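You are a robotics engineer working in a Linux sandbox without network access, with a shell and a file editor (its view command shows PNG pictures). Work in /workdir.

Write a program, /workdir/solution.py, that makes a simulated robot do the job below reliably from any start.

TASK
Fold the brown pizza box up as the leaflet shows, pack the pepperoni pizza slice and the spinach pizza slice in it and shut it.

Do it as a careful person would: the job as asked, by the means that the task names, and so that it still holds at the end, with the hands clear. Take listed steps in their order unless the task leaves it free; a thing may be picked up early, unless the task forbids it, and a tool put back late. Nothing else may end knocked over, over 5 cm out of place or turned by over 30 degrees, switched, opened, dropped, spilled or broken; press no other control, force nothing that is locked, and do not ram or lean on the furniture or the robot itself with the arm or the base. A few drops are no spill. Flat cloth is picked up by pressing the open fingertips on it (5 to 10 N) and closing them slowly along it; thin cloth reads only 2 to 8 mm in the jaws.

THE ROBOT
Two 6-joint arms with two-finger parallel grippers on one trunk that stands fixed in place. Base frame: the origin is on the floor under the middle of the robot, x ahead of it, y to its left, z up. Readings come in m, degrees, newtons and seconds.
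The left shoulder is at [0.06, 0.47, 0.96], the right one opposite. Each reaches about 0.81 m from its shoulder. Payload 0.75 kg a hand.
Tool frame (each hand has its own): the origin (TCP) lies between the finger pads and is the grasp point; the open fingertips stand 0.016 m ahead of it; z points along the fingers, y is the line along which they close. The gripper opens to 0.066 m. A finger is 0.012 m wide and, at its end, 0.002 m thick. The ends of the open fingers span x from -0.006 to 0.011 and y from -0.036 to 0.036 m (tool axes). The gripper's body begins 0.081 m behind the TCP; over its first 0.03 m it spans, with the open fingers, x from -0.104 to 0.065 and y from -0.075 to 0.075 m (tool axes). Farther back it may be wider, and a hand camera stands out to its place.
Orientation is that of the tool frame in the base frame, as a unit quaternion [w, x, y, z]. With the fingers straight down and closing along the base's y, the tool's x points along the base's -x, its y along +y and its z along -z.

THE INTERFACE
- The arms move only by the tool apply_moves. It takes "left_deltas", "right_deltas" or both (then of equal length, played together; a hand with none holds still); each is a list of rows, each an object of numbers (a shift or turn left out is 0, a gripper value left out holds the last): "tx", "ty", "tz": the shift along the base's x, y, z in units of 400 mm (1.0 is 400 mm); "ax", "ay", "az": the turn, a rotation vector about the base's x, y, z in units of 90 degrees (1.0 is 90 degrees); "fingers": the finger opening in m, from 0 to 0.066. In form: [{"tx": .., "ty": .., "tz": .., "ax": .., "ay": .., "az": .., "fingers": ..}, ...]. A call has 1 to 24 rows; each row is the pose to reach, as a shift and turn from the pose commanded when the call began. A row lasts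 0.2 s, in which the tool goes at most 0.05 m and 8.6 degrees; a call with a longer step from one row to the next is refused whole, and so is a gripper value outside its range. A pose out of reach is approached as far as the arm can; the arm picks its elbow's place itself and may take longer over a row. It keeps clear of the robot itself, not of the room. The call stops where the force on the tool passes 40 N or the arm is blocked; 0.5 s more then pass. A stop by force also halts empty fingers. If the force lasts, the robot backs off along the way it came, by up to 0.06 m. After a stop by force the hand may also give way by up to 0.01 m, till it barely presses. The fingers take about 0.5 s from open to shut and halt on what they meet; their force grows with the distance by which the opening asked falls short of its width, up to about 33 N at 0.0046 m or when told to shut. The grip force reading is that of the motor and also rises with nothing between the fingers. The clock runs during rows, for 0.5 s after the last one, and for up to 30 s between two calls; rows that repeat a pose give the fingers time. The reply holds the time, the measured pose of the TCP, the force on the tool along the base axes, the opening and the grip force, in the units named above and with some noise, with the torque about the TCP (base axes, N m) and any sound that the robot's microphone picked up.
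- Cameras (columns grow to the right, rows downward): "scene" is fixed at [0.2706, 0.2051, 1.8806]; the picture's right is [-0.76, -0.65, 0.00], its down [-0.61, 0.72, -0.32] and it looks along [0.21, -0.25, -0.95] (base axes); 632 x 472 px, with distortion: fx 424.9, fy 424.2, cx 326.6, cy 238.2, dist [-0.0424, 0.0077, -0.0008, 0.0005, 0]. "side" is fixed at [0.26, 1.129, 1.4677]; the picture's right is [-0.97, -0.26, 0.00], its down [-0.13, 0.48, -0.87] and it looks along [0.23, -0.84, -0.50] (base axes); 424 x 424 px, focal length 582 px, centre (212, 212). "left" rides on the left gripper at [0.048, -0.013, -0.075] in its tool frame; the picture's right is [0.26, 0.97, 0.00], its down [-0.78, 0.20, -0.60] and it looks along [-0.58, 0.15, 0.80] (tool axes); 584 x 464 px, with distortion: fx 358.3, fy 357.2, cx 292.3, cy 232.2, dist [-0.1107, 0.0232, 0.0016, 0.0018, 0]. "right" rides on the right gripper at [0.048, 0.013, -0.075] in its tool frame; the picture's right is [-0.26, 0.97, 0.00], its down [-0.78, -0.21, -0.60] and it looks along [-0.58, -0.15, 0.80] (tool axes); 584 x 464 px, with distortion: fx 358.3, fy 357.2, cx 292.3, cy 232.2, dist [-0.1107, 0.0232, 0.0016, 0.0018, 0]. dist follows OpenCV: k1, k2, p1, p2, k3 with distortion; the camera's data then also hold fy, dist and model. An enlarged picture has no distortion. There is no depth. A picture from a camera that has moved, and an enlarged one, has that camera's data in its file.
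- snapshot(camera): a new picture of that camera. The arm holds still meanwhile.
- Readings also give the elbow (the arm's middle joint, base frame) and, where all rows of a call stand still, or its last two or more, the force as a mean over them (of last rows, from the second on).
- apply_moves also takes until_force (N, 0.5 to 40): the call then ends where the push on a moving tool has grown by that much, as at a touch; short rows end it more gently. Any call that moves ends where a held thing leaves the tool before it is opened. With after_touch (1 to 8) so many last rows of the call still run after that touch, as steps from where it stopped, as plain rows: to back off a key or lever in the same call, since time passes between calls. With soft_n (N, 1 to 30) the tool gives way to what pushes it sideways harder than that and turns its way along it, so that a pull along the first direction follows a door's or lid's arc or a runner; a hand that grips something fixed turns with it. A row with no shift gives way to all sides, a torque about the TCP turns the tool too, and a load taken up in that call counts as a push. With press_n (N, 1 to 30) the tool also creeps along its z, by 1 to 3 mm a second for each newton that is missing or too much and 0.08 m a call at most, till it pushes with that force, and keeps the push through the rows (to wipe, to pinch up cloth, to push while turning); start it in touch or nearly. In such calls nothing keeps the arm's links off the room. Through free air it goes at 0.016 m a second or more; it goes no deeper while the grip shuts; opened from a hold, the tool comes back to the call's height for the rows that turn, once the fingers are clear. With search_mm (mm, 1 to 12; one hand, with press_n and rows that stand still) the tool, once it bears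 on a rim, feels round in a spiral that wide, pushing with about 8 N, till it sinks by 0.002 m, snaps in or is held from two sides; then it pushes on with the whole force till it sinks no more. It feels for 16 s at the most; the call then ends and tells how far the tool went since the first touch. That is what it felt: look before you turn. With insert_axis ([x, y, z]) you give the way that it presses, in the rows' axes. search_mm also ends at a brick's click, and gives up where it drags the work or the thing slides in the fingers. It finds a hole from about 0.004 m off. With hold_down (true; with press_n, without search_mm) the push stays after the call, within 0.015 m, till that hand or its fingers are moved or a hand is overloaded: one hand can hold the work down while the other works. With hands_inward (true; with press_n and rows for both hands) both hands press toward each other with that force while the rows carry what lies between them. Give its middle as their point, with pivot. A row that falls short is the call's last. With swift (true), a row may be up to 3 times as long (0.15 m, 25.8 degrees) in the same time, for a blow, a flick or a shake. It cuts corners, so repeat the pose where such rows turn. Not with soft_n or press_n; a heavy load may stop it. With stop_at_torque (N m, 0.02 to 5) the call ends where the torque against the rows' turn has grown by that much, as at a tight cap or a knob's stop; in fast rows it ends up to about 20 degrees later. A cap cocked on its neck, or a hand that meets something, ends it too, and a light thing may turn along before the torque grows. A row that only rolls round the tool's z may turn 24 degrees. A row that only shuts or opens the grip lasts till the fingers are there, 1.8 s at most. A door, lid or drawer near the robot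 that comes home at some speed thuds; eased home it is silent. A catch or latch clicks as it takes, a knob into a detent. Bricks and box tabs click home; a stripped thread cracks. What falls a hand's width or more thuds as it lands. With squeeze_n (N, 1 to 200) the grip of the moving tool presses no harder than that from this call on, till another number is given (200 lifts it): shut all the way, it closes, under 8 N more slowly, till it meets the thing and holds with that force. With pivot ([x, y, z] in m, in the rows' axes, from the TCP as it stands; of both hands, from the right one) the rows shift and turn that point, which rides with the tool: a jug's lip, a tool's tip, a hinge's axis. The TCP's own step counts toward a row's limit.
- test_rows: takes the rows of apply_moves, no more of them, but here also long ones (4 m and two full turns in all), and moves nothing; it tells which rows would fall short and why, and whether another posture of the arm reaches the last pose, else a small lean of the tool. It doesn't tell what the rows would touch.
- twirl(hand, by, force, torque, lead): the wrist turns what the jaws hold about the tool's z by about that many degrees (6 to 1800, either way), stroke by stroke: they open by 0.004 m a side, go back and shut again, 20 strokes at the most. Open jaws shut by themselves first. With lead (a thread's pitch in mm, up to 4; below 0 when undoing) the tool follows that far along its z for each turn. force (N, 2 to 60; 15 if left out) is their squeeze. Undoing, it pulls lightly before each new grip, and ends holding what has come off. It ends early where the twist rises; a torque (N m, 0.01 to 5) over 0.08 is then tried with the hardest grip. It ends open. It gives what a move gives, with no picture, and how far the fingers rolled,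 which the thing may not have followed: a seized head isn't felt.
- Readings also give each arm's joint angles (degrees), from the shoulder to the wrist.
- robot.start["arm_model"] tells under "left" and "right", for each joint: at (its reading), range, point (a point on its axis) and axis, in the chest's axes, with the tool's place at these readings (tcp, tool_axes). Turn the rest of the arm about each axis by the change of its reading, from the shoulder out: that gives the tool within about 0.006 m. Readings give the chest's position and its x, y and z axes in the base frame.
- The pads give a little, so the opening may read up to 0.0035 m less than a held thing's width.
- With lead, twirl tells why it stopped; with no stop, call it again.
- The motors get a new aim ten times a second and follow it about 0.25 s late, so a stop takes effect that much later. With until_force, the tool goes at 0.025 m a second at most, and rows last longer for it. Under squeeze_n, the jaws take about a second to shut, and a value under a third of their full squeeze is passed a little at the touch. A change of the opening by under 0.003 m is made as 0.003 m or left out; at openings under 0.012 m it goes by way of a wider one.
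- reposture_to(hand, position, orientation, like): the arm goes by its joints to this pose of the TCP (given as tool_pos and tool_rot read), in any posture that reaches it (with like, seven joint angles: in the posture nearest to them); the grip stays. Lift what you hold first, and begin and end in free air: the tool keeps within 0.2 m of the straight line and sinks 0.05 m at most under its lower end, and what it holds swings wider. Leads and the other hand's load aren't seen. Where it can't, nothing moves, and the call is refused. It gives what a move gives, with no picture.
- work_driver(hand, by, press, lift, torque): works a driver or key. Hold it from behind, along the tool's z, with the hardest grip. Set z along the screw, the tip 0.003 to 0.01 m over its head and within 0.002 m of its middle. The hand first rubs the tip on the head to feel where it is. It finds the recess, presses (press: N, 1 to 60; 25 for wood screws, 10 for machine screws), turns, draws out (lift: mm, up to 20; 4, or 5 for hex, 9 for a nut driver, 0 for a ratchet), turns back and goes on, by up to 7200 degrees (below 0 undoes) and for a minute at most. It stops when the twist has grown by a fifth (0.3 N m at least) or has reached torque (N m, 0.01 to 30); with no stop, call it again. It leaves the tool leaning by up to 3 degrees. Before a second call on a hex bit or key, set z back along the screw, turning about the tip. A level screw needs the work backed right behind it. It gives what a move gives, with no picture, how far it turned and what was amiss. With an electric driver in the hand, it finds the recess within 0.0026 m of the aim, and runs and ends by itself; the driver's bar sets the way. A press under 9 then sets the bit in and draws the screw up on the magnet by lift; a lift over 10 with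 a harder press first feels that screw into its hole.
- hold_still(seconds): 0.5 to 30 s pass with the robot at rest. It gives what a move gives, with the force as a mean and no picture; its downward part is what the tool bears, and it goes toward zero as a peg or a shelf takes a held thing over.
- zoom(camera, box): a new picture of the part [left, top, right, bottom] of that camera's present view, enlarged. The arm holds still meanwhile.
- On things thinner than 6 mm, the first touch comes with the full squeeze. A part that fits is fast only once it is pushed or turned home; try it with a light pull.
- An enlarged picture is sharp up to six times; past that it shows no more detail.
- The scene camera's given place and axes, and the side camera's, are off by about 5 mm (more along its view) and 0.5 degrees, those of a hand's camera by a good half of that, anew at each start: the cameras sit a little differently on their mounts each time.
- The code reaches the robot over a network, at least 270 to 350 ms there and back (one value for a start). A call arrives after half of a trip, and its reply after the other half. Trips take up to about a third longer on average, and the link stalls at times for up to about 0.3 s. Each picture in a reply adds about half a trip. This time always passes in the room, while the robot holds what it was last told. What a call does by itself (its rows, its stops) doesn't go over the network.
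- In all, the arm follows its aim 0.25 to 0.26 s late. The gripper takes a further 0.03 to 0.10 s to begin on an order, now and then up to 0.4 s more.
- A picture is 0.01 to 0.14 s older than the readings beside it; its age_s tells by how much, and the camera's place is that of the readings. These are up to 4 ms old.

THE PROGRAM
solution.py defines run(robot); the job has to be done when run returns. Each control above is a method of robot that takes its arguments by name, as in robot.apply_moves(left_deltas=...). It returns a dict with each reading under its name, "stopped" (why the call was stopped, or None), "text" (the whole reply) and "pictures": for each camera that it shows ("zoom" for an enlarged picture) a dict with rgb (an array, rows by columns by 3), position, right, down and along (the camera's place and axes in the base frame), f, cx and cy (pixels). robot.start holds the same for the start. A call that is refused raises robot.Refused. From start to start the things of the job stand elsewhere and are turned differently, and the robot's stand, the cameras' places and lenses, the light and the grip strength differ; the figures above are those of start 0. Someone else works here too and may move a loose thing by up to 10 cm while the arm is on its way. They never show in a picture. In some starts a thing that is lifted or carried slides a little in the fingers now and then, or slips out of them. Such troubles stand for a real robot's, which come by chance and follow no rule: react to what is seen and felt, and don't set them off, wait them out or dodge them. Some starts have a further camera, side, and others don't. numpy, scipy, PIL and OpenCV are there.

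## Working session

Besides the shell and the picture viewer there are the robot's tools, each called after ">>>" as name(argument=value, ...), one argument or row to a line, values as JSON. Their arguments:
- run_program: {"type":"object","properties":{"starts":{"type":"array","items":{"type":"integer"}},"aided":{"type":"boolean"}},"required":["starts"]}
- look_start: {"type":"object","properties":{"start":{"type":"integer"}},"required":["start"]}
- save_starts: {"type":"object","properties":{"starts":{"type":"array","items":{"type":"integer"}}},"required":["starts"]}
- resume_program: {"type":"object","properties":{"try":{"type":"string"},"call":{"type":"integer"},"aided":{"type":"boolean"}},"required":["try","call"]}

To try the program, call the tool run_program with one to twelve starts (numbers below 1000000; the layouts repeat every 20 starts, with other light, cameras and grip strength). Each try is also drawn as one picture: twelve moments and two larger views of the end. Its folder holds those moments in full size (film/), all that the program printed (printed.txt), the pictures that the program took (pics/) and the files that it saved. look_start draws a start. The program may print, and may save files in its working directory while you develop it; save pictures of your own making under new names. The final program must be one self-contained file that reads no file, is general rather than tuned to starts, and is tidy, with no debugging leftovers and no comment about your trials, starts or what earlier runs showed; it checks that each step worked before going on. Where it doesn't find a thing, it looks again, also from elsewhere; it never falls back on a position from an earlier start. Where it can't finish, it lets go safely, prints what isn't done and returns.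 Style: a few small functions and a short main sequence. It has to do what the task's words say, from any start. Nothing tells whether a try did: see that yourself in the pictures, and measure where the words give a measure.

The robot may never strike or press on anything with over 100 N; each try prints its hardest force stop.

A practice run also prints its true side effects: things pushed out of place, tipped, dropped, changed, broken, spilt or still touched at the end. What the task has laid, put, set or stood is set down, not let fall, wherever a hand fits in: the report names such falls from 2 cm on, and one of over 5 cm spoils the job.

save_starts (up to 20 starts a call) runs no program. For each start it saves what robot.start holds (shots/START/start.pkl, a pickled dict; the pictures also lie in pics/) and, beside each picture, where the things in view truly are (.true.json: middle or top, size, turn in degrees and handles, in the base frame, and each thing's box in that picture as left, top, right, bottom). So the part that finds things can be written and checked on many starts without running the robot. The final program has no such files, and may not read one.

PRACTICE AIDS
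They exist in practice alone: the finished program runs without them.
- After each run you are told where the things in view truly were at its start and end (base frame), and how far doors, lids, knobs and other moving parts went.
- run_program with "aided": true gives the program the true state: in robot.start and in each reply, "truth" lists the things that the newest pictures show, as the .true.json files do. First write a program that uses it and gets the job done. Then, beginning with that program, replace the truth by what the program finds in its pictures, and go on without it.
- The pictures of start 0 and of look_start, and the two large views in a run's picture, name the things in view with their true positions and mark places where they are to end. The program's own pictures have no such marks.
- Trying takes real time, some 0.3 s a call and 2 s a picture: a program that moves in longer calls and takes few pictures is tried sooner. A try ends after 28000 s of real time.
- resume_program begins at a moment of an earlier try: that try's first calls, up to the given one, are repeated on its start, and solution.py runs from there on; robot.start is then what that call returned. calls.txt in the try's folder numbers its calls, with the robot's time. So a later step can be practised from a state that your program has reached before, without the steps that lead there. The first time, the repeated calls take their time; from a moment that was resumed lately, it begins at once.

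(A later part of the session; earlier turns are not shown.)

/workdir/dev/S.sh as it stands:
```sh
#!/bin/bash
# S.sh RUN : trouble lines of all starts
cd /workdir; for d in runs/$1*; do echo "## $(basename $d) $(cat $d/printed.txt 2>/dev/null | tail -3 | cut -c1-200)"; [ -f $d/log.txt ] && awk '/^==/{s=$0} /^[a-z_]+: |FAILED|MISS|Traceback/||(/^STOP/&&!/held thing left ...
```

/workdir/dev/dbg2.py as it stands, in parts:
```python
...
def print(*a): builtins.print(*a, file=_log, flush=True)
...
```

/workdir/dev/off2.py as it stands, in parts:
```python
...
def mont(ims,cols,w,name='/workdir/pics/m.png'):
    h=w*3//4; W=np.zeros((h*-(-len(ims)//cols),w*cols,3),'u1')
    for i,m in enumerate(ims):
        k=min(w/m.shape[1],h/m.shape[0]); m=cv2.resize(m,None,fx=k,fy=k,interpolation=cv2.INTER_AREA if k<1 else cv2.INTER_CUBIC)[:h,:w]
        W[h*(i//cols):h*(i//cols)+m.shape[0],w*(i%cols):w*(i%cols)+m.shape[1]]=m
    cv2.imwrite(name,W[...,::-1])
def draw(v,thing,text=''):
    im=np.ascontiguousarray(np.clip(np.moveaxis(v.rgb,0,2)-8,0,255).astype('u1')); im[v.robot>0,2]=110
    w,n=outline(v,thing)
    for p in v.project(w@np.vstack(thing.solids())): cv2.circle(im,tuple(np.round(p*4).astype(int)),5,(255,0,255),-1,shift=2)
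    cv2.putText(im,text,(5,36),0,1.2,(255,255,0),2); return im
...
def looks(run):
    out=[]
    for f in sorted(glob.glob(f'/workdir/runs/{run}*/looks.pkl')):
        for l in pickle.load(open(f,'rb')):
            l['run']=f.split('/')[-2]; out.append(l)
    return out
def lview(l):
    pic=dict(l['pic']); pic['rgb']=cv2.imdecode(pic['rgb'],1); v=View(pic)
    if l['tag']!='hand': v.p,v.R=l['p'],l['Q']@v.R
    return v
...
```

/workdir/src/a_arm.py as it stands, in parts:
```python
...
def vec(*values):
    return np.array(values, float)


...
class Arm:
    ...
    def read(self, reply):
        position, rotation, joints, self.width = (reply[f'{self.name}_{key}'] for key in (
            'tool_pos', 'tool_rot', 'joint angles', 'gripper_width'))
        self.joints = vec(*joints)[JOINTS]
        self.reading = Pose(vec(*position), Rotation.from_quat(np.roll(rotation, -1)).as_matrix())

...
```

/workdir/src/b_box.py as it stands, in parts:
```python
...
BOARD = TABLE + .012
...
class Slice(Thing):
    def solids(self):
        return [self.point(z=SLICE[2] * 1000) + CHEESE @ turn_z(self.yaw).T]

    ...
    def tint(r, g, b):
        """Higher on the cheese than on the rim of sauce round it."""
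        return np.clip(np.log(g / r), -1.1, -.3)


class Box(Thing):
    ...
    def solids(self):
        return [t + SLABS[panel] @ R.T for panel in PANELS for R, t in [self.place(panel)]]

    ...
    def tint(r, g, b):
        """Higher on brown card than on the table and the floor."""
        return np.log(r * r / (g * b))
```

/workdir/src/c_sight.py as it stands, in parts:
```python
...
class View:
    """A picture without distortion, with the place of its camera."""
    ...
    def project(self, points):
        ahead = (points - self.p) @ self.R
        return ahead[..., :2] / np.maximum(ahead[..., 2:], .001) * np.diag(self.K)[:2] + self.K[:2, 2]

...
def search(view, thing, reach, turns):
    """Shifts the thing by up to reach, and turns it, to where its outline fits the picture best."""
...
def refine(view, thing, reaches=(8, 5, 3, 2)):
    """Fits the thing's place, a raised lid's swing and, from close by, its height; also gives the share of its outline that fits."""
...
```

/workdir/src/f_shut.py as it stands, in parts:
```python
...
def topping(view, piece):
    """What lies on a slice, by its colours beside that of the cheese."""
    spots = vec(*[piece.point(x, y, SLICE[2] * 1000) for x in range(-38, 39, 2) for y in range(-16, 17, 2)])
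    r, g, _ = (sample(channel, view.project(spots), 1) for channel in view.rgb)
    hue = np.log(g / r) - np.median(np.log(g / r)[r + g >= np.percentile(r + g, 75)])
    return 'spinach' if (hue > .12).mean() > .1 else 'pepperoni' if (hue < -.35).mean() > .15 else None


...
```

>>> run_program(
  starts=[40,41,42,43,44,45,46,47,48,49],
  aided=true,
)

```text
start 40: the program ran to its end; ended at 1237 s after 571 calls; force stops 0; side effects: none; picture: runs/090_start40/film.png
truly, at the start (base frame, m): brown pizza box middle [0.493, 0.231, 0.741], turned 177.0 degrees; pepperoni pizza slice middle [0.587, -0.312, 0.763], turned -53.0 degrees; brown pizza box inside top [0.493, 0.229, 0.743], turned 177.0 degrees; spinach pizza slice middle [0.699, -0.235, 0.763], turned -60.0 degrees; brown pizza box right side middle [0.378, 0.238, 0.741], turned to 0.0 degrees (shut 90.0, open 0.0); brown pizza box right back ear middle [0.371, 0.118, 0.741], turned to 0.0 degrees (shut 90.0, open 0.0); brown pizza box back wall middle [0.486, 0.11, 0.741], turned to -0.0 degrees (shut 90.0, open 0.0); brown pizza box right front ear middle [0.385, 0.36, 0.741], turned to -0.0 degrees (shut 90.0, open 0.0); brown pizza box front wall middle [0.5, 0.351, 0.741], turned to -0.0 degrees (shut 90.0, open 0.0); brown pizza box right lid wing middle [0.373, -0.002, 0.741], turned to 0.0 degrees (shut 90.0, open 0.0); brown pizza box wall top middle [0.502, 0.379, 0.741], turned to -0.0 degrees (shut 90.0, open 0.0); brown pizza box lid middle [0.479, -0.005, 0.741], turned to 0.0 degrees (shut 90.0, open 0.0); brown pizza box left side middle [0.609, 0.224, 0.741], turned to 0.0 degrees (shut 90.0, open 0.0); brown pizza box inner wall middle [0.504, 0.405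, 0.741], turned to 0.0 degrees (shut 90.0, open 0.0); brown pizza box left back ear middle [0.601, 0.104, 0.741], turned to 0.0 degrees (shut 90.0, open 0.0); brown pizza box left front ear middle [0.616, 0.346, 0.741], turned to -0.0 degrees (shut 90.0, open 0.0)
truly, at the end (base frame, m): brown pizza box middle [0.422, 0.024, 0.741], turned 21.0 degrees; pepperoni pizza slice middle [0.419, 0.071, 0.754], turned -69.0 degrees; brown pizza box inside top [0.421, 0.026, 0.743], turned 21.0 degrees; spinach pizza slice middle [0.449, 0.006, 0.754], turned -67.0 degrees
truly, parts that move: brown pizza box right side turns from 90 (shut) to 0 (open) degrees: 0 at the start, 0 to 140.3 on the way, 89.1 at the end; brown pizza box right back ear turns from 90 (shut) to 0 (open) degrees: 0 at the start, -12 to 157.5 on the way, 89.9 at the end; brown pizza box back wall turns from 90 (shut) to 0 (open) degrees: -0 at the start, -1.2 to 90.5 on the way, 90.4 at the end; brown pizza box right front ear turns from 90 (shut) to 0 (open) degrees: -0 at the start, -12 to 158.8 on the way, 89.6 at the end; brown pizza box front wall turns from 90 (shut) to 0 (open) degrees: -0 at the start, -1.5 to 91.5 on the way, 89.4 at the end; brown pizza box right lid wing turns from 90 (shut) to 0 (open) degrees: 0 at the start, 0 to 112.5 on the way, 87.7 at the end; brown pizza box wall top turns from 90 (shut) to 0 (open) degrees: -0 at the start, -0.1 to 97.4 on the way, 87.6 at the end; brown pizza box lid turns from 90 (shut) to 0 (open) degrees: 0 at the start, -1.2 to 89.9 on the way, 89.9 at the end

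start 41: the program ran to its end; ended at 1260 s after 601 calls; force stops 0; side effects: none; picture: runs/090_start41/film.png
truly, at the start (base frame, m): brown pizza box middle [0.552, 0.248, 0.741], turned 168.0 degrees; pepperoni pizza slice middle [0.433, -0.236, 0.763], turned -91.0 degrees; brown pizza box inside top [0.552, 0.246, 0.743], turned 168.0 degrees; spinach pizza slice middle [0.568, -0.247, 0.763], turned -98.0 degrees; brown pizza box lid flap middle [0.481, -0.092, 0.741], turned to 0.0 degrees (shut 90.0, open 0.0); brown pizza box right lid wing middle [0.399, 0.035, 0.741], turned to 0.0 degrees (shut 90.0, open 0.0); brown pizza box right back ear middle [0.414, 0.154, 0.741], turned to 0.0 degrees (shut 90.0, open 0.0); serving board middle [0.501, -0.242, 0.746], turned -94.0 degrees; brown pizza box right side middle [0.439, 0.271, 0.741], turned to 0.0 degrees (shut 90.0, open 0.0); brown pizza box lid middle [0.504, 0.016, 0.741], turned to 0.0 degrees (shut 90.0, open 0.0); brown pizza box back wall middle [0.527, 0.129, 0.741], turned to -0.0 degrees (shut 90.0, open 0.0); brown pizza box right front ear middle [0.464, 0.391, 0.741], turned to -0.0 degrees (shut 90.0, open 0.0); brown pizza box left lid wing middle [0.606, -0.009, 0.741], turned to 0.0 degrees (shut 90.0, open 0.0); brown pizza box front wall middle [0.577, 0.366, 0.741], turned to -0.0 degrees (shut 90.0, open 0.0); brown pizza box wall top middle [0.583, 0.393, 0.741], turned to -0.0 degrees (shut 90.0, open 0.0); brown pizza box left back ear middle [0.64, 0.106, 0.741], turned to 0.0 degrees (shut 90.0, open 0.0)
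truly, at the end (base frame, m): brown pizza box middle [0.426, 0.031, 0.741], turned 21.0 degrees; pepperoni pizza slice middle [0.436, 0.085, 0.754], turned -68.0 degrees; brown pizza box inside top [0.426, 0.033, 0.743], turned 21.0 degrees; spinach pizza slice middle [0.439, 0.008, 0.754], turned -68.0 degrees
truly, parts that move: brown pizza box lid flap turns from 90 (shut) to 0 (open) degrees: 0 at the start, -14.7 to 119.9 on the way, 90.3 at the end; brown pizza box right lid wing turns from 90 (shut) to 0 (open) degrees: 0 at the start, 0 to 112.6 on the way, 87.7 at the end; brown pizza box right back ear turns from 90 (shut) to 0 (open) degrees: 0 at the start, -12.9 to 157.9 on the way, 89.8 at the end; brown pizza box right side turns from 90 (shut) to 0 (open) degrees: 0 at the start, 0 to 140.7 on the way, 89.1 at the end; brown pizza box lid turns from 90 (shut) to 0 (open) degrees: 0 at the start, -1.3 to 90 on the way, 90 at the end; brown pizza box back wall turns from 90 (shut) to 0 (open) degrees: -0 at the start, -0.8 to 90.5 on the way, 90.3 at the end; brown pizza box right front ear turns from 90 (shut) to 0 (open) degrees: -0 at the start, -12.9 to 158.7 on the way, 89.6 at the end; brown pizza box left lid wing turns from 90 (shut) to 0 (open) degrees: 0 at the start, 0 to 111.8 on the way, 87.7 at the end

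start 42: the program ran to its end; ended at 1202 s after 553 calls; force stops 0; side effects: none; picture: runs/090_start42/film.png
truly, at the start (base frame, m): brown pizza box middle [0.478, 0.195, 0.741], turned -177.0 degrees; pepperoni pizza slice middle [0.517, -0.273, 0.763], turned -104.0 degrees; brown pizza box inside top [0.478, 0.193, 0.743], turned -177.0 degrees; spinach pizza slice middle [0.647, -0.313, 0.763], turned -111.0 degrees; brown pizza box right side middle [0.363, 0.188, 0.741], turned to 0.0 degrees (shut 90.0, open 0.0); brown pizza box right back ear middle [0.37, 0.068, 0.741], turned to 0.0 degrees (shut 90.0, open 0.0); brown pizza box right front ear middle [0.356, 0.311, 0.741], turned to -0.0 degrees (shut 90.0, open 0.0); brown pizza box back wall middle [0.485, 0.075, 0.741], turned to -0.0 degrees (shut 90.0, open 0.0); brown pizza box right lid wing middle [0.387, -0.05, 0.741], turned to 0.0 degrees (shut 90.0, open 0.0); brown pizza box front wall middle [0.471, 0.316, 0.741], turned to -0.0 degrees (shut 90.0, open 0.0); brown pizza box wall top middle [0.47, 0.343, 0.741], turned to -0.0 degrees (shut 90.0, open 0.0); brown pizza box inner wall middle [0.468, 0.37, 0.741], turned to 0.0 degrees (shut 90.0, open 0.0); brown pizza box lid middle [0.492, -0.041, 0.741], turned to 0.0 degrees (shut 90.0, open 0.0); brown pizza box left side middle [0.594, 0.202, 0.741], turned to 0.0 degrees (shut 90.0, open 0.0); brown pizza box left back ear middle [0.601, 0.082, 0.741], turned to 0.0 degrees (shut 90.0, open 0.0)
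truly, at the end (base frame, m): brown pizza box middle [0.43, 0.029, 0.741], turned 20.0 degrees; pepperoni pizza slice middle [0.427, 0.076, 0.754], turned -69.0 degrees; brown pizza box inside top [0.43, 0.031, 0.743], turned 20.0 degrees; spinach pizza slice middle [0.442, 0.005, 0.754], turned -69.0 degrees
truly, parts that move: brown pizza box right side turns from 90 (shut) to 0 (open) degrees: 0 at the start, 0 to 142.1 on the way, 89.1 at the end; brown pizza box right back ear turns from 90 (shut) to 0 (open) degrees: 0 at the start, -15.8 to 156.1 on the way, 90.3 at the end; brown pizza box right front ear turns from 90 (shut) to 0 (open) degrees: -0 at the start, -15.8 to 158.8 on the way, 89.6 at the end; brown pizza box back wall turns from 90 (shut) to 0 (open) degrees: -0 at the start, -1.7 to 90.5 on the way, 90.5 at the end; brown pizza box right lid wing turns from 90 (shut) to 0 (open) degrees: 0 at the start, 0 to 113.2 on the way, 87.6 at the end; brown pizza box front wall turns from 90 (shut) to 0 (open) degrees: -0 at the start, -1.4 to 91.3 on the way, 89.4 at the end; brown pizza box wall top turns from 90 (shut) to 0 (open) degrees: -0 at the start, -0.1 to 98.8 on the way, 87.2 at the end; brown pizza box inner wall turns from 90 (shut) to 0 (open) degrees: 0 at the start, 0 to 110.5 on the way, 91.9 at the end

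start 43: the program ran to its end; ended at 1210 s after 573 calls; force stops 0; side effects: none; picture: runs/090_start43/film.png
truly, at the start (base frame, m): brown pizza box middle [0.549, 0.26, 0.741], turned 167.0 degrees; pepperoni pizza slice middle [0.574, -0.25, 0.763], turned -71.0 degrees; brown pizza box inside top [0.548, 0.259, 0.743], turned 167.0 degrees; spinach pizza slice middle [0.705, -0.212, 0.763], turned -78.0 degrees; brown pizza box right back ear middle [0.409, 0.17, 0.741], turned to 0.0 degrees (shut 90.0, open 0.0); brown pizza box right lid wing middle [0.391, 0.052, 0.741], turned to 0.0 degrees (shut 90.0, open 0.0); brown pizza box right side middle [0.436, 0.287, 0.741], turned to 0.0 degrees (shut 90.0, open 0.0); brown pizza box back wall middle [0.521, 0.143, 0.741], turned to -0.0 degrees (shut 90.0, open 0.0); brown pizza box lid middle [0.494, 0.03, 0.741], turned to 0.0 degrees (shut 90.0, open 0.0); brown pizza box lid flap middle [0.469, -0.078, 0.741], turned to 0.0 degrees (shut 90.0, open 0.0); brown pizza box right front ear middle [0.465, 0.406, 0.741], turned to -0.0 degrees (shut 90.0, open 0.0); brown pizza box left lid wing middle [0.596, 0.003, 0.741], turned to 0.0 degrees (shut 90.0, open 0.0); brown pizza box left back ear middle [0.633, 0.117, 0.741], turned to 0.0 degrees (shut 90.0, open 0.0)
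truly, at the end (base frame, m): brown pizza box middle [0.426, 0.026, 0.741], turned 20.0 degrees; pepperoni pizza slice middle [0.42, 0.077, 0.754], turned -69.0 degrees; brown pizza box inside top [0.425, 0.028, 0.743], turned 20.0 degrees; spinach pizza slice middle [0.458, 0.013, 0.754], turned -69.0 degrees
truly, parts that move: brown pizza box right back ear turns from 90 (shut) to 0 (open) degrees: 0 at the start, -16.9 to 159.1 on the way, 90 at the end; brown pizza box right lid wing turns from 90 (shut) to 0 (open) degrees: 0 at the start, 0 to 113.5 on the way, 87.6 at the end; brown pizza box right side turns from 90 (shut) to 0 (open) degrees: 0 at the start, 0 to 142.2 on the way, 89.1 at the end; brown pizza box back wall turns from 90 (shut) to 0 (open) degrees: -0 at the start, -0.6 to 90.5 on the way, 90.5 at the end; brown pizza box lid turns from 90 (shut) to 0 (open) degrees: 0 at the start, -1.1 to 89.5 on the way, 89.5 at the end; brown pizza box lid flap turns from 90 (shut) to 0 (open) degrees: 0 at the start, -8.5 to 119.9 on the way, 90.7 at the end; brown pizza box right front ear turns from 90 (shut) to 0 (open) degrees: -0 at the start, -16.9 to 157.5 on the way, 89.6 at the end; brown pizza box left lid wing turns from 90 (shut) to 0 (open) degrees: 0 at the start, 0 to 112.5 on the way, 87.6 at the end

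start 44: the program ran to its end; ended at 1270 s after 589 calls; force stops 0; side effects: none; picture: runs/090_start44/film.png
truly, at the start (base frame, m): brown pizza box middle [0.495, 0.246, 0.741], turned 156.0 degrees; pepperoni pizza slice middle [0.515, -0.286, 0.763], turned -72.0 degrees; brown pizza box inside top [0.495, 0.244, 0.743], turned 156.0 degrees; spinach pizza slice middle [0.646, -0.25, 0.763], turned -79.0 degrees; brown pizza box right back ear middle [0.341, 0.182, 0.741], turned to 0.0 degrees (shut 90.0, open 0.0); brown pizza box right lid wing middle [0.302, 0.069, 0.741], turned to 0.0 degrees (shut 90.0, open 0.0); brown pizza box back wall middle [0.447, 0.135, 0.741], turned to -0.0 degrees (shut 90.0, open 0.0); brown pizza box lid middle [0.401, 0.029, 0.741], turned to 0.0 degrees (shut 90.0, open 0.0); brown pizza box right side middle [0.389, 0.292, 0.741], turned to 0.0 degrees (shut 90.0, open 0.0); brown pizza box lid flap middle [0.356, -0.073, 0.741], turned to 0.0 degrees (shut 90.0, open 0.0); brown pizza box left lid wing middle [0.496, -0.016, 0.741], turned to 0.0 degrees (shut 90.0, open 0.0); brown pizza box left back ear middle [0.553, 0.089, 0.741], turned to 0.0 degrees (shut 90.0, open 0.0); brown pizza box left side middle [0.601, 0.2, 0.741], turned to 0.0 degrees (shut 90.0, open 0.0); brown pizza box right front ear middle [0.438, 0.404, 0.741], turned to -0.0 degrees (shut 90.0, open 0.0); brown pizza box front wall middle [0.544, 0.356, 0.741], turned to -0.0 degrees (shut 90.0, open 0.0)
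truly, at the end (base frame, m): brown pizza box middle [0.426, 0.028, 0.741], turned 20.0 degrees; pepperoni pizza slice middle [0.422, 0.074, 0.754], turned -70.0 degrees; brown pizza box inside top [0.426, 0.029, 0.743], turned 20.0 degrees; spinach pizza slice middle [0.447, 0.008, 0.754], turned -69.0 degrees
truly, parts that move: brown pizza box right back ear turns from 90 (shut) to 0 (open) degrees: 0 at the start, -13.8 to 158 on the way, 89.8 at the end; brown pizza box right lid wing turns from 90 (shut) to 0 (open) degrees: 0 at the start, 0 to 112.7 on the way, 87.6 at the end; brown pizza box back wall turns from 90 (shut) to 0 (open) degrees: -0 at the start, -0.7 to 90.5 on the way, 90.4 at the end; brown pizza box lid turns from 90 (shut) to 0 (open) degrees: 0 at the start, -1.3 to 89.4 on the way, 89.4 at the end; brown pizza box right side turns from 90 (shut) to 0 (open) degrees: 0 at the start, 0 to 141.2 on the way, 89.1 at the end; brown pizza box lid flap turns from 90 (shut) to 0 (open) degrees: 0 at the start, -8.4 to 118.7 on the way, 90.8 at the end; brown pizza box left lid wing turns from 90 (shut) to 0 (open) degrees: 0 at the start, 0 to 112.5 on the way, 87.6 at the end; brown pizza box left back ear turns from 90 (shut) to 0 (open) degrees: 0 at the start, -13 to 154.4 on the way, 89.8 at the end

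start 45: the program ran to its end; ended at 1267 s after 594 calls; force stops 0; side effects: none; picture: runs/090_start45/film.png
truly, at the start (base frame, m): brown pizza box middle [0.49, 0.255, 0.741], turned 158.0 degrees; pepperoni pizza slice middle [0.535, -0.265, 0.763], turned -101.0 degrees; brown pizza box inside top [0.49, 0.253, 0.743], turned 158.0 degrees; spinach pizza slice middle [0.667, -0.298, 0.763], turned -108.0 degrees; brown pizza box right back ear middle [0.338, 0.186, 0.741], turned to 0.0 degrees (shut 90.0, open 0.0); brown pizza box right lid wing middle [0.303, 0.072, 0.741], turned to 0.0 degrees (shut 90.0, open 0.0); brown pizza box back wall middle [0.445, 0.143, 0.741], turned to -0.0 degrees (shut 90.0, open 0.0); brown pizza box right side middle [0.383, 0.298, 0.741], turned to 0.0 degrees (shut 90.0, open 0.0); brown pizza box lid middle [0.402, 0.035, 0.741], turned to 0.0 degrees (shut 90.0, open 0.0); brown pizza box lid flap middle [0.361, -0.068, 0.741], turned to 0.0 degrees (shut 90.0, open 0.0); brown pizza box left back ear middle [0.553, 0.1, 0.741], turned to 0.0 degrees (shut 90.0, open 0.0); brown pizza box left lid wing middle [0.499, -0.007, 0.741], turned to 0.0 degrees (shut 90.0, open 0.0); brown pizza box right front ear middle [0.428, 0.411, 0.741], turned to -0.0 degrees (shut 90.0, open 0.0); brown pizza box left side middle [0.598, 0.212, 0.741], turned to 0.0 degrees (shut 90.0, open 0.0); brown pizza box front wall middle [0.535, 0.367, 0.741], turned to -0.0 degrees (shut 90.0, open 0.0); brown pizza box wall top middle [0.545, 0.392, 0.741], turned to -0.0 degrees (shut 90.0, open 0.0)
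truly, at the end (base frame, m): brown pizza box middle [0.427, 0.029, 0.741], turned 21.0 degrees; pepperoni pizza slice middle [0.422, 0.076, 0.754], turned -68.0 degrees; brown pizza box inside top [0.426, 0.031, 0.743], turned 21.0 degrees; spinach pizza slice middle [0.45, 0.009, 0.754], turned -68.0 degrees
truly, parts that move: brown pizza box right back ear turns from 90 (shut) to 0 (open) degrees: 0 at the start, -13.9 to 157.5 on the way, 89.8 at the end; brown pizza box right lid wing turns from 90 (shut) to 0 (open) degrees: 0 at the start, 0 to 113.1 on the way, 87.7 at the end; brown pizza box back wall turns from 90 (shut) to 0 (open) degrees: -0 at the start, -1 to 90.5 on the way, 90.4 at the end; brown pizza box right side turns from 90 (shut) to 0 (open) degrees: 0 at the start, 0 to 141.2 on the way, 89.2 at the end; brown pizza box lid turns from 90 (shut) to 0 (open) degrees: 0 at the start, -1.3 to 90 on the way, 90 at the end; brown pizza box lid flap turns from 90 (shut) to 0 (open) degrees: 0 at the start, -8.7 to 118.4 on the way, 90.2 at the end; brown pizza box left back ear turns from 90 (shut) to 0 (open) degrees: 0 at the start, -12.9 to 155 on the way, 89.8 at the end; brown pizza box left lid wing turns from 90 (shut) to 0 (open) degrees: 0 at the start, 0 to 112.4 on the way, 87.7 at the end

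start 46: the program ran to its end; ended at 1084 s after 505 calls; force stops 0; side effects: none; picture: runs/090_start46/film.png
truly, at the start (base frame, m): brown pizza box middle [0.486, 0.247, 0.741], turned 172.0 degrees; pepperoni pizza slice middle [0.487, -0.31, 0.763], turned -68.0 degrees; brown pizza box inside top [0.486, 0.245, 0.743], turned 172.0 degrees; spinach pizza slice middle [0.616, -0.266, 0.763], turned -75.0 degrees; brown pizza box right back ear middle [0.356, 0.143, 0.741], turned to 0.0 degrees (shut 90.0, open 0.0); brown pizza box right lid wing middle [0.349, 0.024, 0.741], turned to 0.0 degrees (shut 90.0, open 0.0); brown pizza box right side middle [0.372, 0.262, 0.741], turned to 0.0 degrees (shut 90.0, open 0.0); brown pizza box back wall middle [0.47, 0.127, 0.741], turned to -0.0 degrees (shut 90.0, open 0.0); brown pizza box lid middle [0.454, 0.012, 0.741], turned to 0.0 degrees (shut 90.0, open 0.0); brown pizza box lid flap middle [0.439, -0.097, 0.741], turned to 0.0 degrees (shut 90.0, open 0.0); brown pizza box right front ear middle [0.389, 0.384, 0.741], turned to -0.0 degrees (shut 90.0, open 0.0); brown pizza box left back ear middle [0.584, 0.112, 0.741], turned to 0.0 degrees (shut 90.0, open 0.0); brown pizza box left lid wing middle [0.559, -0.005, 0.741], turned to 0.0 degrees (shut 90.0, open 0.0); brown pizza box front wall middle [0.503, 0.366, 0.741], turned to -0.0 degrees (shut 90.0, open 0.0); brown pizza box left side middle [0.601, 0.231, 0.741], turned to 0.0 degrees (shut 90.0, open 0.0); serving board middle [0.552, -0.288, 0.746], turned -71.0 degrees
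truly, at the end (base frame, m): brown pizza box middle [0.421, 0.004, 0.741], turned 20.0 degrees; pepperoni pizza slice middle [0.487, -0.31, 0.763], turned -68.0 degrees; brown pizza box inside top [0.42, 0.006, 0.743], turned 20.0 degrees; spinach pizza slice middle [0.616, -0.266, 0.763], turned -75.0 degrees; brown pizza box lid flap middle [0.346, 0.21, 0.943], turned to 68.6 degrees (shut 90.0, open 0.0)
truly, parts that move: brown pizza box right back ear turns from 90 (shut) to 0 (open) degrees: 0 at the start, -11.6 to 157.7 on the way, 90 at the end; brown pizza box right lid wing turns from 90 (shut) to 0 (open) degrees: 0 at the start, 0 to 112.7 on the way, 64.8 at the end; brown pizza box right side turns from 90 (shut) to 0 (open) degrees: 0 at the start, 0 to 140.1 on the way, 89.2 at the end; brown pizza box back wall turns from 90 (shut) to 0 (open) degrees: -0 at the start, -0.8 to 87.4 on the way, 38.9 at the end; brown pizza box lid turns from 90 (shut) to 0 (open) degrees: 0 at the start, -1.2 to 43.1 on the way, 19 at the end; brown pizza box lid flap turns from 90 (shut) to 0 (open) degrees: 0 at the start, -6.4 to 119.2 on the way, 68.6 at the end; brown pizza box right front ear turns from 90 (shut) to 0 (open) degrees: -0 at the start, -11.6 to 159 on the way, 89.6 at the end; brown pizza box left back ear turns from 90 (shut) to 0 (open) degrees: 0 at the start, -11.7 to 154.9 on the way, 89.9 at the end

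start 47: the program ran to its end; ended at 1250 s after 597 calls; force stops 0; side effects: none; picture: runs/090_start47/film.png
truly, at the start (base frame, m): brown pizza box middle [0.487, 0.234, 0.741], turned 170.0 degrees; pepperoni pizza slice middle [0.524, -0.237, 0.763], turned -94.0 degrees; brown pizza box inside top [0.487, 0.233, 0.743], turned 170.0 degrees; spinach pizza slice middle [0.658, -0.254, 0.763], turned -101.0 degrees; brown pizza box right back ear middle [0.352, 0.137, 0.741], turned to 0.0 degrees (shut 90.0, open 0.0); brown pizza box right lid wing middle [0.34, 0.017, 0.741], turned to 0.0 degrees (shut 90.0, open 0.0); brown pizza box back wall middle [0.466, 0.116, 0.741], turned to -0.0 degrees (shut 90.0, open 0.0); brown pizza box right side middle [0.373, 0.255, 0.741], turned to 0.0 degrees (shut 90.0, open 0.0); brown pizza box lid middle [0.445, 0.002, 0.741], turned to 0.0 degrees (shut 90.0, open 0.0); brown pizza box lid flap middle [0.426, -0.107, 0.741], turned to 0.0 degrees (shut 90.0, open 0.0); brown pizza box left back ear middle [0.579, 0.096, 0.741], turned to 0.0 degrees (shut 90.0, open 0.0); brown pizza box left lid wing middle [0.549, -0.02, 0.741], turned to 0.0 degrees (shut 90.0, open 0.0); brown pizza box right front ear middle [0.395, 0.375, 0.741], turned to -0.0 degrees (shut 90.0, open 0.0); brown pizza box left side middle [0.601, 0.214, 0.741], turned to 0.0 degrees (shut 90.0, open 0.0); brown pizza box front wall middle [0.508, 0.353, 0.741], turned to -0.0 degrees (shut 90.0, open 0.0); brown pizza box wall top middle [0.513, 0.38, 0.741], turned to -0.0 degrees (shut 90.0, open 0.0)
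truly, at the end (base frame, m): brown pizza box middle [0.424, 0.03, 0.741], turned 20.0 degrees; pepperoni pizza slice middle [0.419, 0.073, 0.754], turned -69.0 degrees; brown pizza box inside top [0.423, 0.031, 0.743], turned 20.0 degrees; spinach pizza slice middle [0.445, 0.008, 0.754], turned -69.0 degrees
truly, parts that move: brown pizza box right back ear turns from 90 (shut) to 0 (open) degrees: 0 at the start, -10.3 to 158.7 on the way, 90 at the end; brown pizza box right lid wing turns from 90 (shut) to 0 (open) degrees: 0 at the start, 0 to 112.9 on the way, 87.7 at the end; brown pizza box back wall turns from 90 (shut) to 0 (open) degrees: -0 at the start, -0.8 to 90.5 on the way, 90.5 at the end; brown pizza box right side turns from 90 (shut) to 0 (open) degrees: 0 at the start, 0 to 140.9 on the way, 89.2 at the end; brown pizza box lid turns from 90 (shut) to 0 (open) degrees: 0 at the start, -1.2 to 89.9 on the way, 89.9 at the end; brown pizza box lid flap turns from 90 (shut) to 0 (open) degrees: 0 at the start, -8.4 to 122.6 on the way, 90.3 at the end; brown pizza box left back ear turns from 90 (shut) to 0 (open) degrees: 0 at the start, -13.4 to 155.5 on the way, 90 at the end; brown pizza box left lid wing turns from 90 (shut) to 0 (open) degrees: 0 at the start, -0.1 to 112.1 on the way, 87.7 at the end

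start 48: the program ran to its end; ended at 1221 s after 549 calls; force stops 0; side effects: none; picture: runs/090_start48/film.png
truly, at the start (base frame, m): brown pizza box middle [0.479, 0.232, 0.741], turned -175.0 degrees; pepperoni pizza slice middle [0.567, -0.254, 0.763], turned -89.0 degrees; brown pizza box inside top [0.479, 0.231, 0.743], turned -175.0 degrees; spinach pizza slice middle [0.703, -0.257, 0.763], turned -96.0 degrees; brown pizza box right back ear middle [0.373, 0.103, 0.741], turned to 0.0 degrees (shut 90.0, open 0.0); brown pizza box right lid wing middle [0.392, -0.015, 0.741], turned to 0.0 degrees (shut 90.0, open 0.0); brown pizza box right side middle [0.363, 0.223, 0.741], turned to 0.0 degrees (shut 90.0, open 0.0); brown pizza box back wall middle [0.488, 0.112, 0.741], turned to -0.0 degrees (shut 90.0, open 0.0); brown pizza box lid middle [0.497, -0.003, 0.741], turned to 0.0 degrees (shut 90.0, open 0.0); brown pizza box right front ear middle [0.354, 0.345, 0.741], turned to -0.0 degrees (shut 90.0, open 0.0); brown pizza box left back ear middle [0.603, 0.122, 0.741], turned to 0.0 degrees (shut 90.0, open 0.0); brown pizza box lid flap middle [0.506, -0.114, 0.741], turned to 0.0 degrees (shut 90.0, open 0.0); brown pizza box left lid wing middle [0.603, 0.002, 0.741], turned to 0.0 degrees (shut 90.0, open 0.0); brown pizza box front wall middle [0.469, 0.353, 0.741], turned to -0.0 degrees (shut 90.0, open 0.0); brown pizza box left side middle [0.594, 0.241, 0.741], turned to 0.0 degrees (shut 90.0, open 0.0); brown pizza box wall top middle [0.467, 0.38, 0.741], turned to -0.0 degrees (shut 90.0, open 0.0)
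truly, at the end (base frame, m): brown pizza box middle [0.424, 0.03, 0.741], turned 20.0 degrees; pepperoni pizza slice middle [0.42, 0.08, 0.754], turned -69.0 degrees; brown pizza box inside top [0.424, 0.032, 0.743], turned 20.0 degrees; spinach pizza slice middle [0.459, 0.017, 0.754], turned -68.0 degrees
truly, parts that move: brown pizza box right back ear turns from 90 (shut) to 0 (open) degrees: 0 at the start, -12.5 to 157.5 on the way, 89.9 at the end; brown pizza box right lid wing turns from 90 (shut) to 0 (open) degrees: 0 at the start, 0 to 112.8 on the way, 87.7 at the end; brown pizza box right side turns from 90 (shut) to 0 (open) degrees: 0 at the start, 0 to 140.5 on the way, 89.2 at the end; brown pizza box back wall turns from 90 (shut) to 0 (open) degrees: -0 at the start, -1 to 90.5 on the way, 90.4 at the end; brown pizza box lid turns from 90 (shut) to 0 (open) degrees: 0 at the start, -1.2 to 90.4 on the way, 90.4 at the end; brown pizza box right front ear turns from 90 (shut) to 0 (open) degrees: -0 at the start, -12.5 to 157.4 on the way, 89.6 at the end; brown pizza box left back ear turns from 90 (shut) to 0 (open) degrees: 0 at the start, -12.3 to 152.6 on the way, 89.9 at the end; brown pizza box lid flap turns from 90 (shut) to 0 (open) degrees: 0 at the start, -10.6 to 119.3 on the way, 89.9 at the end

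start 49: the program ran to its end; ended at 1213 s after 546 calls; force stops 0; side effects: none; picture: runs/090_start49/film.png
truly, at the start (base frame, m): brown pizza box middle [0.478, 0.203, 0.741], turned -174.0 degrees; pepperoni pizza slice middle [0.599, -0.298, 0.763], turned -76.0 degrees; brown pizza box inside top [0.478, 0.201, 0.743], turned -174.0 degrees; spinach pizza slice middle [0.732, -0.271, 0.763], turned -83.0 degrees; brown pizza box right side middle [0.363, 0.191, 0.741], turned to 0.0 degrees (shut 90.0, open 0.0); brown pizza box right back ear middle [0.375, 0.071, 0.741], turned to 0.0 degrees (shut 90.0, open 0.0); brown pizza box right front ear middle [0.35, 0.313, 0.741], turned to -0.0 degrees (shut 90.0, open 0.0); brown pizza box back wall middle [0.49, 0.083, 0.741], turned to -0.0 degrees (shut 90.0, open 0.0); brown pizza box front wall middle [0.465, 0.323, 0.741], turned to -0.0 degrees (shut 90.0, open 0.0); brown pizza box wall top middle [0.462, 0.35, 0.741], turned to -0.0 degrees (shut 90.0, open 0.0); brown pizza box right lid wing middle [0.397, -0.046, 0.741], turned to 0.0 degrees (shut 90.0, open 0.0); brown pizza box inner wall middle [0.46, 0.377, 0.741], turned to 0.0 degrees (shut 90.0, open 0.0); brown pizza box lid middle [0.502, -0.032, 0.741], turned to 0.0 degrees (shut 90.0, open 0.0); brown pizza box left side middle [0.593, 0.215, 0.741], turned to 0.0 degrees (shut 90.0, open 0.0); brown pizza box left back ear middle [0.605, 0.095, 0.741], turned to 0.0 degrees (shut 90.0, open 0.0)
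truly, at the end (base frame, m): brown pizza box middle [0.426, 0.024, 0.741], turned 20.0 degrees; pepperoni pizza slice middle [0.424, 0.071, 0.754], turned -70.0 degrees; brown pizza box inside top [0.426, 0.026, 0.743], turned 20.0 degrees; spinach pizza slice middle [0.461, 0.009, 0.754], turned -69.0 degrees
truly, parts that move: brown pizza box right side turns from 90 (shut) to 0 (open) degrees: 0 at the start, 0 to 140.8 on the way, 89.1 at the end; brown pizza box right back ear turns from 90 (shut) to 0 (open) degrees: 0 at the start, -13 to 157.9 on the way, 90 at the end; brown pizza box right front ear turns from 90 (shut) to 0 (open) degrees: -0 at the start, -13 to 158 on the way, 89.6 at the end; brown pizza box back wall turns from 90 (shut) to 0 (open) degrees: -0 at the start, -1.7 to 90.5 on the way, 90.5 at the end; brown pizza box front wall turns from 90 (shut) to 0 (open) degrees: -0 at the start, -1.2 to 91.4 on the way, 89.4 at the end; brown pizza box wall top turns from 90 (shut) to 0 (open) degrees: -0 at the start, -0.1 to 97.9 on the way, 87.1 at the end; brown pizza box right lid wing turns from 90 (shut) to 0 (open) degrees: 0 at the start, 0 to 113.6 on the way, 87.6 at the end; brown pizza box inner wall turns from 90 (shut) to 0 (open) degrees: 0 at the start, 0 to 109.4 on the way, 92 at the end
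```

```bash
cd /workdir && dev/S.sh 090
```

```text
## 090_start40 
   [560] home: f=91 l=90 ([0.422, 0.024], -159, 0) l[ 0 -1  1]F[0 0 0]w60 r[ 3 -2  0]F[-3 -5  4]w54
   [570] end:  ([0.422, 0.024], -159, 0) 
## 090_start41 
   [590] home: f=90 l=90 ([0.427, 0.032], -159, 0) l[0 0 0]F[-1  2  1]w60 r[ 2 -1  0]F[-10 -13   4]w55
   [600] end:  ([0.426, 0.031], -159, 0) 
## 090_start42 
   [542] home: f=91 l=89 ([0.43, 0.029], -160, 0) l[-1  0 -1]F[-1  0 -1]w60 r[ 1 -1  2]F[-12 -11   4]w55
   [552] end:  ([0.43, 0.029], -160, 0) 
## 090_start43 
   [562] home: f=91 l=90 ([0.426, 0.026], -160, 0) l[1 0 0]F[ 2  0 -2]w60 r[ 2 -1  1]F[-8 -9  5]w55
   [572] end:  ([0.426, 0.026], -160, 0) 
## 090_start44 
   [578] home: f=91 l=89 ([0.426, 0.028], -160, 0) l[ 0 -1  0]F[ 0 -1  2]w60 r[ 2 -1  1]F[-2 -4  4]w55
   [588] end:  ([0.426, 0.028], -160, 0) 
## 090_start45 
   [583] home: f=90 l=90 ([0.427, 0.029], -159, 0) l[0 0 0]F[-2  2  2]w60 r[ 3 -3  1]F[-7 -9  4]w55
   [593] end:  ([0.427, 0.029], -159, 0) 
## 090_start46 
== 13 pack pepperoni
   pack: the pepperoni slice is not to be seen
   [476] MISS: f=69 ([0.421, 0.004], -160, 0) 
   pack: the pepperoni slice is not to be seen
   [484] MISS:  ([0.421, 0.004], -160, 0) 
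   pack: the pepperoni slice is not to be seen
   [492] MISS:  ([0.421, 0.004], -160, 0) 
   pack: the pepperoni slice is not to be seen
   [500] MISS:  ([0.421, 0.004], -160, 0) 
   FAILED the pepperoni slice is not to be seen
## 090_start47 
   [586] home: f=90 l=90 ([0.424, 0.03], -160, 0) l[ 0 -1  0]F[ 1  0 -1]w60 r[ 1 -1  1]F[-10 -12   5]w55
   [596] end:  ([0.424, 0.03], -160, 0) 
## 090_start48 
   [538] home: f=90 l=90 ([0.424, 0.03], -160, 0) l[ 1 -1  0]F[-2  0  0]w60 r[ 3 -2 -1]F[-12 -14   5]w55
   [548] end:  ([0.424, 0.03], -160, 0) 
## 090_start49 
   [535] home: f=91 l=89 ([0.426, 0.024], -160, 0) l[ 0 -1  0]F[0 0 1]w60 r[ 1 -2  0]F[-12 -13   3]w55
   [545] end:  ([0.426, 0.024], -160, 0) 
```

```bash
cd /workdir && sed -n '/== 13/,$p' runs/090_start46/log.txt | cut -c1-150 | head -20; cat > /tmp/a.py <<'E'
exec(open('/workdir/dev/off2.py').read())
L=[l for l in looks('090_start46') if l['tag'] not in ('look','confirm')]
ims=[]
for l in (L[0],L[1],L[8]):
    v=lview(l); b=Slice(**l['after']); ims.append(draw(v,b,f"{l['n']} {l['tag']} {l['share']:.2f}"))
v=lview(L[0]); c=v.project(vec(.55,-.29,.76)).astype(int)
im=np.ascontiguousarray(np.clip(np.moveaxis(v.rgb,0,2)-8,0,255).astype('u1'))[c[1]-90:c[1]+90,c[0]-120:c[0]+120]
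ims.append(im); t=Slice.tint(*v.rgb)[c[1]-90:c[1]+90,c[0]-120:c[0]+120]; ims.append(np.dstack([(t+1.1)*300]*3).astype('u1'))
mont(ims,3,520)
E
python3 /tmp/a.py
```

```text
== 13 pack pepperoni
[461]   look (0.404,0.086,-181) 0.95 d=[ 0.9 -3.8] 0.2 swing=59/59
[464]   confirm (0.404,0.086,-181) 0.92 d=[ 1.  -3.9] 0.4 
[472]   look (0.421,0.002,-160) 0.94 d=[ 0.5 -1.8] -0.1 swing=58/nan
[473]   pepperoni (0.483,-0.308,22) 0.46 d=[-4.   2.4] -0.3 
[473]   spinach (0.611,-0.264,15) 0.59 d=[-5.   2.1] -0.0 
[473]   None (0.460,-0.253,22) 0.30 d=[-27.  57.] 0.2 
[473]   None (0.591,-0.210,16) 0.03 d=[-25.2  56. ] 0.8 
[474]   pepperoni (0.483,-0.308,22) 0.46 d=[-3.9  2.5] -0.3 
[474]   spinach (0.611,-0.264,15) 0.58 d=[-5.1  2.2] -0.1 
[474]   None (0.458,-0.254,24) 0.32 d=[-29.3  56.3] 1.8 
[474]   None (0.606,-0.216,15) 0.04 d=[-10.2  50.3] -0.1 
[475]   pepperoni (0.482,-0.306,22) 0.42 d=[-4.7  3.7] -0.1 
[475]   spinach (0.610,-0.263,14) 0.39 d=[-5.7  3.1] -0.8 
[475]   None (0.456,-0.253,31) 0.28 d=[-31.3  57.3] 9.1 
[475]   pepperoni (0.511,-0.300,35) 0.06 d=[24.   9.6] 13.0 
pack: the pepperoni slice is not to be seen
[476] MISS: f=69 ([0.421, 0.004], -160, 0) 
[480]   look (0.421,0.002,-160) 0.93 d=[ 0.5 -1.9] -0.0 swing=58/nan
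[481]   pepperoni (0.483,-0.307,22) 0.46 d=[-3.9  2.5] -0.2 
```

View /workdir/pics/m.png

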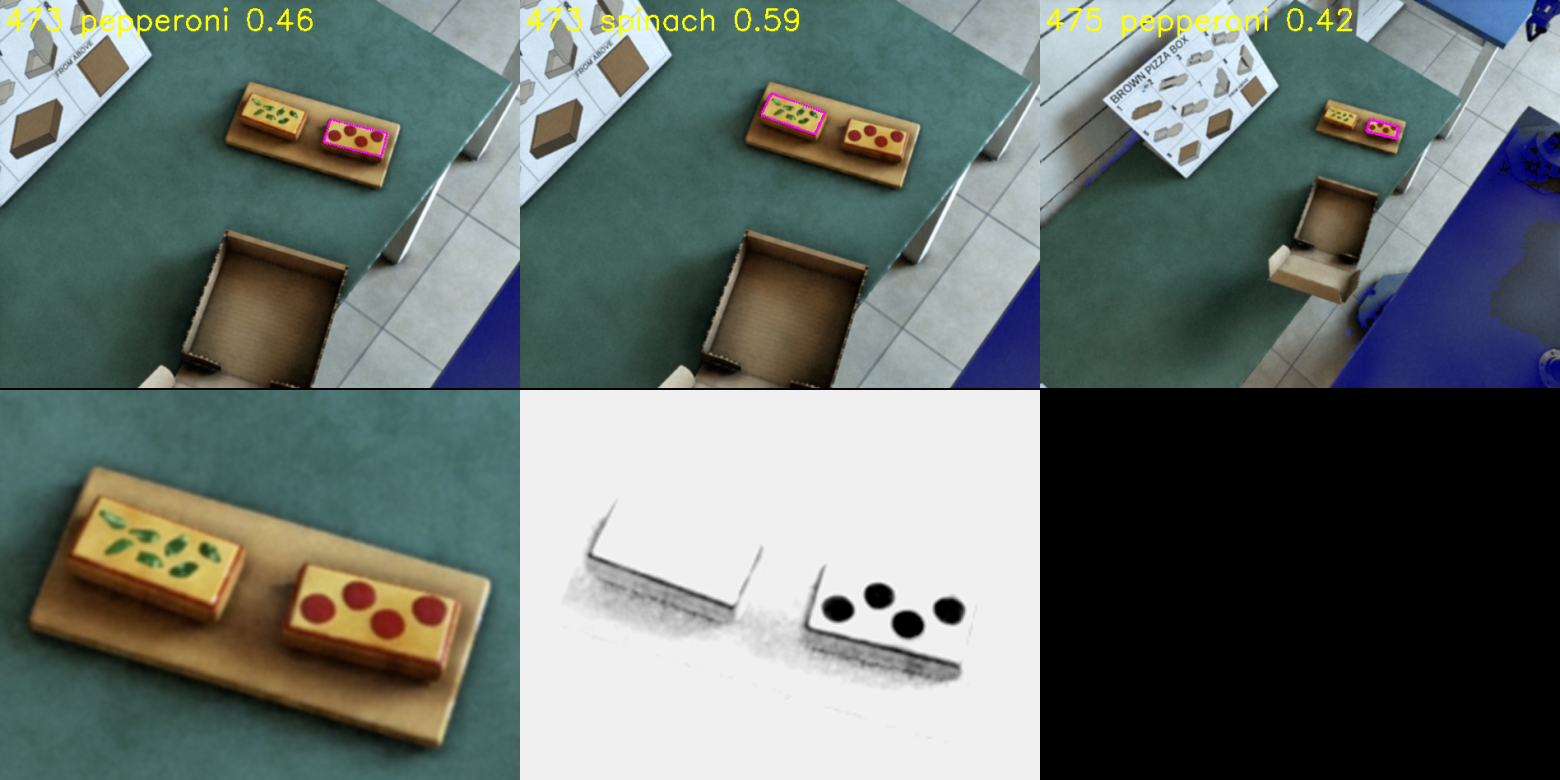

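```bash
cd /workdir && cat > dev/sl.py <<'E'
exec(open('/workdir/dev/off2.py').read()); exec(open('/workdir/src/f_shut.py').read())
L=[l for r in ('076','077','079','084','090') for l in looks(r) if l['tag'] not in ('look','confirm')]
pics={}
for l in L:
    if l['tag']!='hand' and (l['run']!='090_start46' or l['n']==473): pics.setdefault((l['run'],l['n']),l)
print(len(pics))
def cast(l,k):
    pic=dict(l['pic']); pic['rgb']=np.clip(cv2.imdecode(pic['rgb'],1)*vec(1+k,1,1-k),0,255).astype('u1'); v=View(pic); v.p,v.R=l['p'],l['Q']@v.R; return v
for hi in map(float,sys.argv[1:]):
    Slice.tint=staticmethod(lambda r,g,b: np.clip(np.log(g/r),-1.1,hi))
    for k in (-.06,0,.06):
        S=[];E=[];bad=0
        for key,l in pics.items():
            v=cast(l,k); B=l['before']; b=l['truth'].get('brown pizza box')
            off=vec(B['x'],B['y'])-b['centre'][:2] if b else 0
            for n,t in l['truth'].items():
                if 'slice' not in n: continue
                c=vec(*t['centre'][:2])+off; p=Slice(*c,t['yaw']+90,BOARD)
                p,s=refine(v,search(v,p,.02,[-3,2]),(4,3,2)); S.append(s); E.append(np.hypot(p.x-c[0],p.y-c[1])*1000); bad+=topping(v,p)!=n.split()[0]
        print(hi,k,len(S),'share',np.percentile(S,[0,2,10,50]),'err',np.percentile(E,[50,90,100]),'wrong topping',bad,flush=True)
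E
python3 dev/sl.py -.3 -.2 -.1 0
```

```text
78
-0.3 -0.06 156 share [0.464 0.594 0.768 0.928] err [ 4.993  9.204 22.013] wrong topping 0
-0.3 0 156 share [0.464 0.754 0.899 0.928] err [ 5.04   9.233 21.988] wrong topping 0
-0.3 0.06 156 share [0.58  0.754 0.913 0.928] err [ 5.067  9.199 21.97 ] wrong topping 0
-0.2 -0.06 156 share [0.507 0.754 0.913 0.928] err [ 5.042  9.181 21.951] wrong topping 0
-0.2 0 156 share [0.609 0.754 0.913 0.928] err [ 5.044  9.095 21.932] wrong topping 0
-0.2 0.06 156 share [0.696 0.755 0.913 0.928] err [ 5.068  9.084 21.942] wrong topping 0
-0.1 -0.06 156 share [0.623 0.755 0.913 0.928] err [ 5.042  9.065 21.922] wrong topping 0
-0.1 0 156 share [0.754 0.771 0.913 0.928] err [ 5.05   9.038 21.932] wrong topping 0
-0.1 0.06 156 share [0.754 0.771 0.913 0.928] err [ 5.068  8.952 21.942] wrong topping 0
0.0 -0.06 156 share [0.754 0.771 0.913 0.928] err [ 5.042  9.028 21.922] wrong topping 0
0.0 0 156 share [0.754 0.771 0.913 0.928] err [ 5.05   9.038 21.932] wrong topping 0
0.0 0.06 156 share [0.754 0.771 0.913 0.928] err [ 5.068  8.952 21.942] wrong topping 0
```

```bash
cd /workdir && cat > dev/sl2.py <<'E'
exec(open('/workdir/dev/sl.py').read().split('for hi in')[0])
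for hi in map(float,sys.argv[1:]):
    Slice.tint=staticmethod(lambda r,g,b: np.clip(np.log(g/r),-1.1,hi))
    for k in (-.06,.06):
        ranks=[];false=[]
        for key,l in list(pics.items())[::3]+[(0,pics['090_start46',473])]:
            v=cast(l,k); T=[t for n,t in l['truth'].items() if 'slice' in n]; got=0
            for i in range(4):
                p,s=refine(v,search(v,Slice(.55,-.15,0,BOARD),.3,range(-90,90,5)),(4,3,2)); top=topping(v,p)
                if min(np.hypot(p.x-t['centre'][0],p.y-t['centre'][1]) for t in T)<.025 and s>.5 and top: ranks.append(i); got+=1
                else: false.append((round(s,2),top))
                cv2.fillConvexPoly(v.robot, v.project(p.solids()[0]).astype('i4'), 1)
            if got!=len(T): print('  missed',key,got)
        print(hi,k,np.bincount(ranks),'false',sorted([f for f in false if f[1]])[-4:],max(f[0] for f in false),flush=True)
E
(python3 dev/sl2.py -.3 -.1 > /tmp/o1 & python3 dev/sl2.py 0 1 > /tmp/o2; wait); cat /tmp/o1 /tmp/o2 | sed 's/np.float64//g'
```

```text
78
  missed ('076_start19', 472) 1
  missed ('084_start36', 513) 1
  missed 0 1
-0.3 -0.06 [26 25] false [((0.33), 'spinach'), ((0.36), 'pepperoni'), ((0.38), 'pepperoni'), ((0.46), 'pepperoni')] 0.47
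  missed ('084_start36', 513) 1
  missed ('090_start44', 512) 3
-0.3 0.06 [27 26  0  1] false [((0.36), 'spinach'), ((0.36), 'spinach'), ((0.37), 'spinach'), ((0.45), 'spinach')] 0.5
  missed ('084_start36', 513) 1
-0.1 -0.06 [27 26] false [((0.35), 'spinach'), ((0.35), 'spinach'), ((0.36), 'pepperoni'), ((0.47), 'spinach')] 0.53
  missed ('084_start36', 513) 1
  missed ('090_start44', 512) 3
-0.1 0.06 [27 26  1] false [((0.33), 'spinach'), ((0.33), 'spinach'), ((0.36), 'pepperoni'), ((0.36), 'spinach')] 0.51
78
  missed ('084_start36', 513) 1
0.0 -0.06 [27 26] false [((0.33), 'spinach'), ((0.33), 'spinach'), ((0.35), 'spinach'), ((0.36), 'pepperoni')] 0.5
  missed ('084_start36', 513) 1
  missed ('090_start44', 512) 3
0.0 0.06 [27 26  1] false [((0.33), 'spinach'), ((0.36), 'spinach')] 0.51
  missed ('076_start19', 472) 1
  missed ('084_start36', 513) 1
1.0 -0.06 [27 24  0  1] false [((0.35), 'spinach'), ((0.35), 'spinach'), ((0.35), 'spinach'), ((0.38), 'spinach')] 0.47
  missed ('076_start19', 472) 1
  missed ('084_start36', 513) 1
  missed 0 1
1.0 0.06 [27 24] false [((0.32), 'spinach'), ((0.36), 'spinach'), ((0.38), 'spinach'), ((0.38), 'spinach')] 0.46
```

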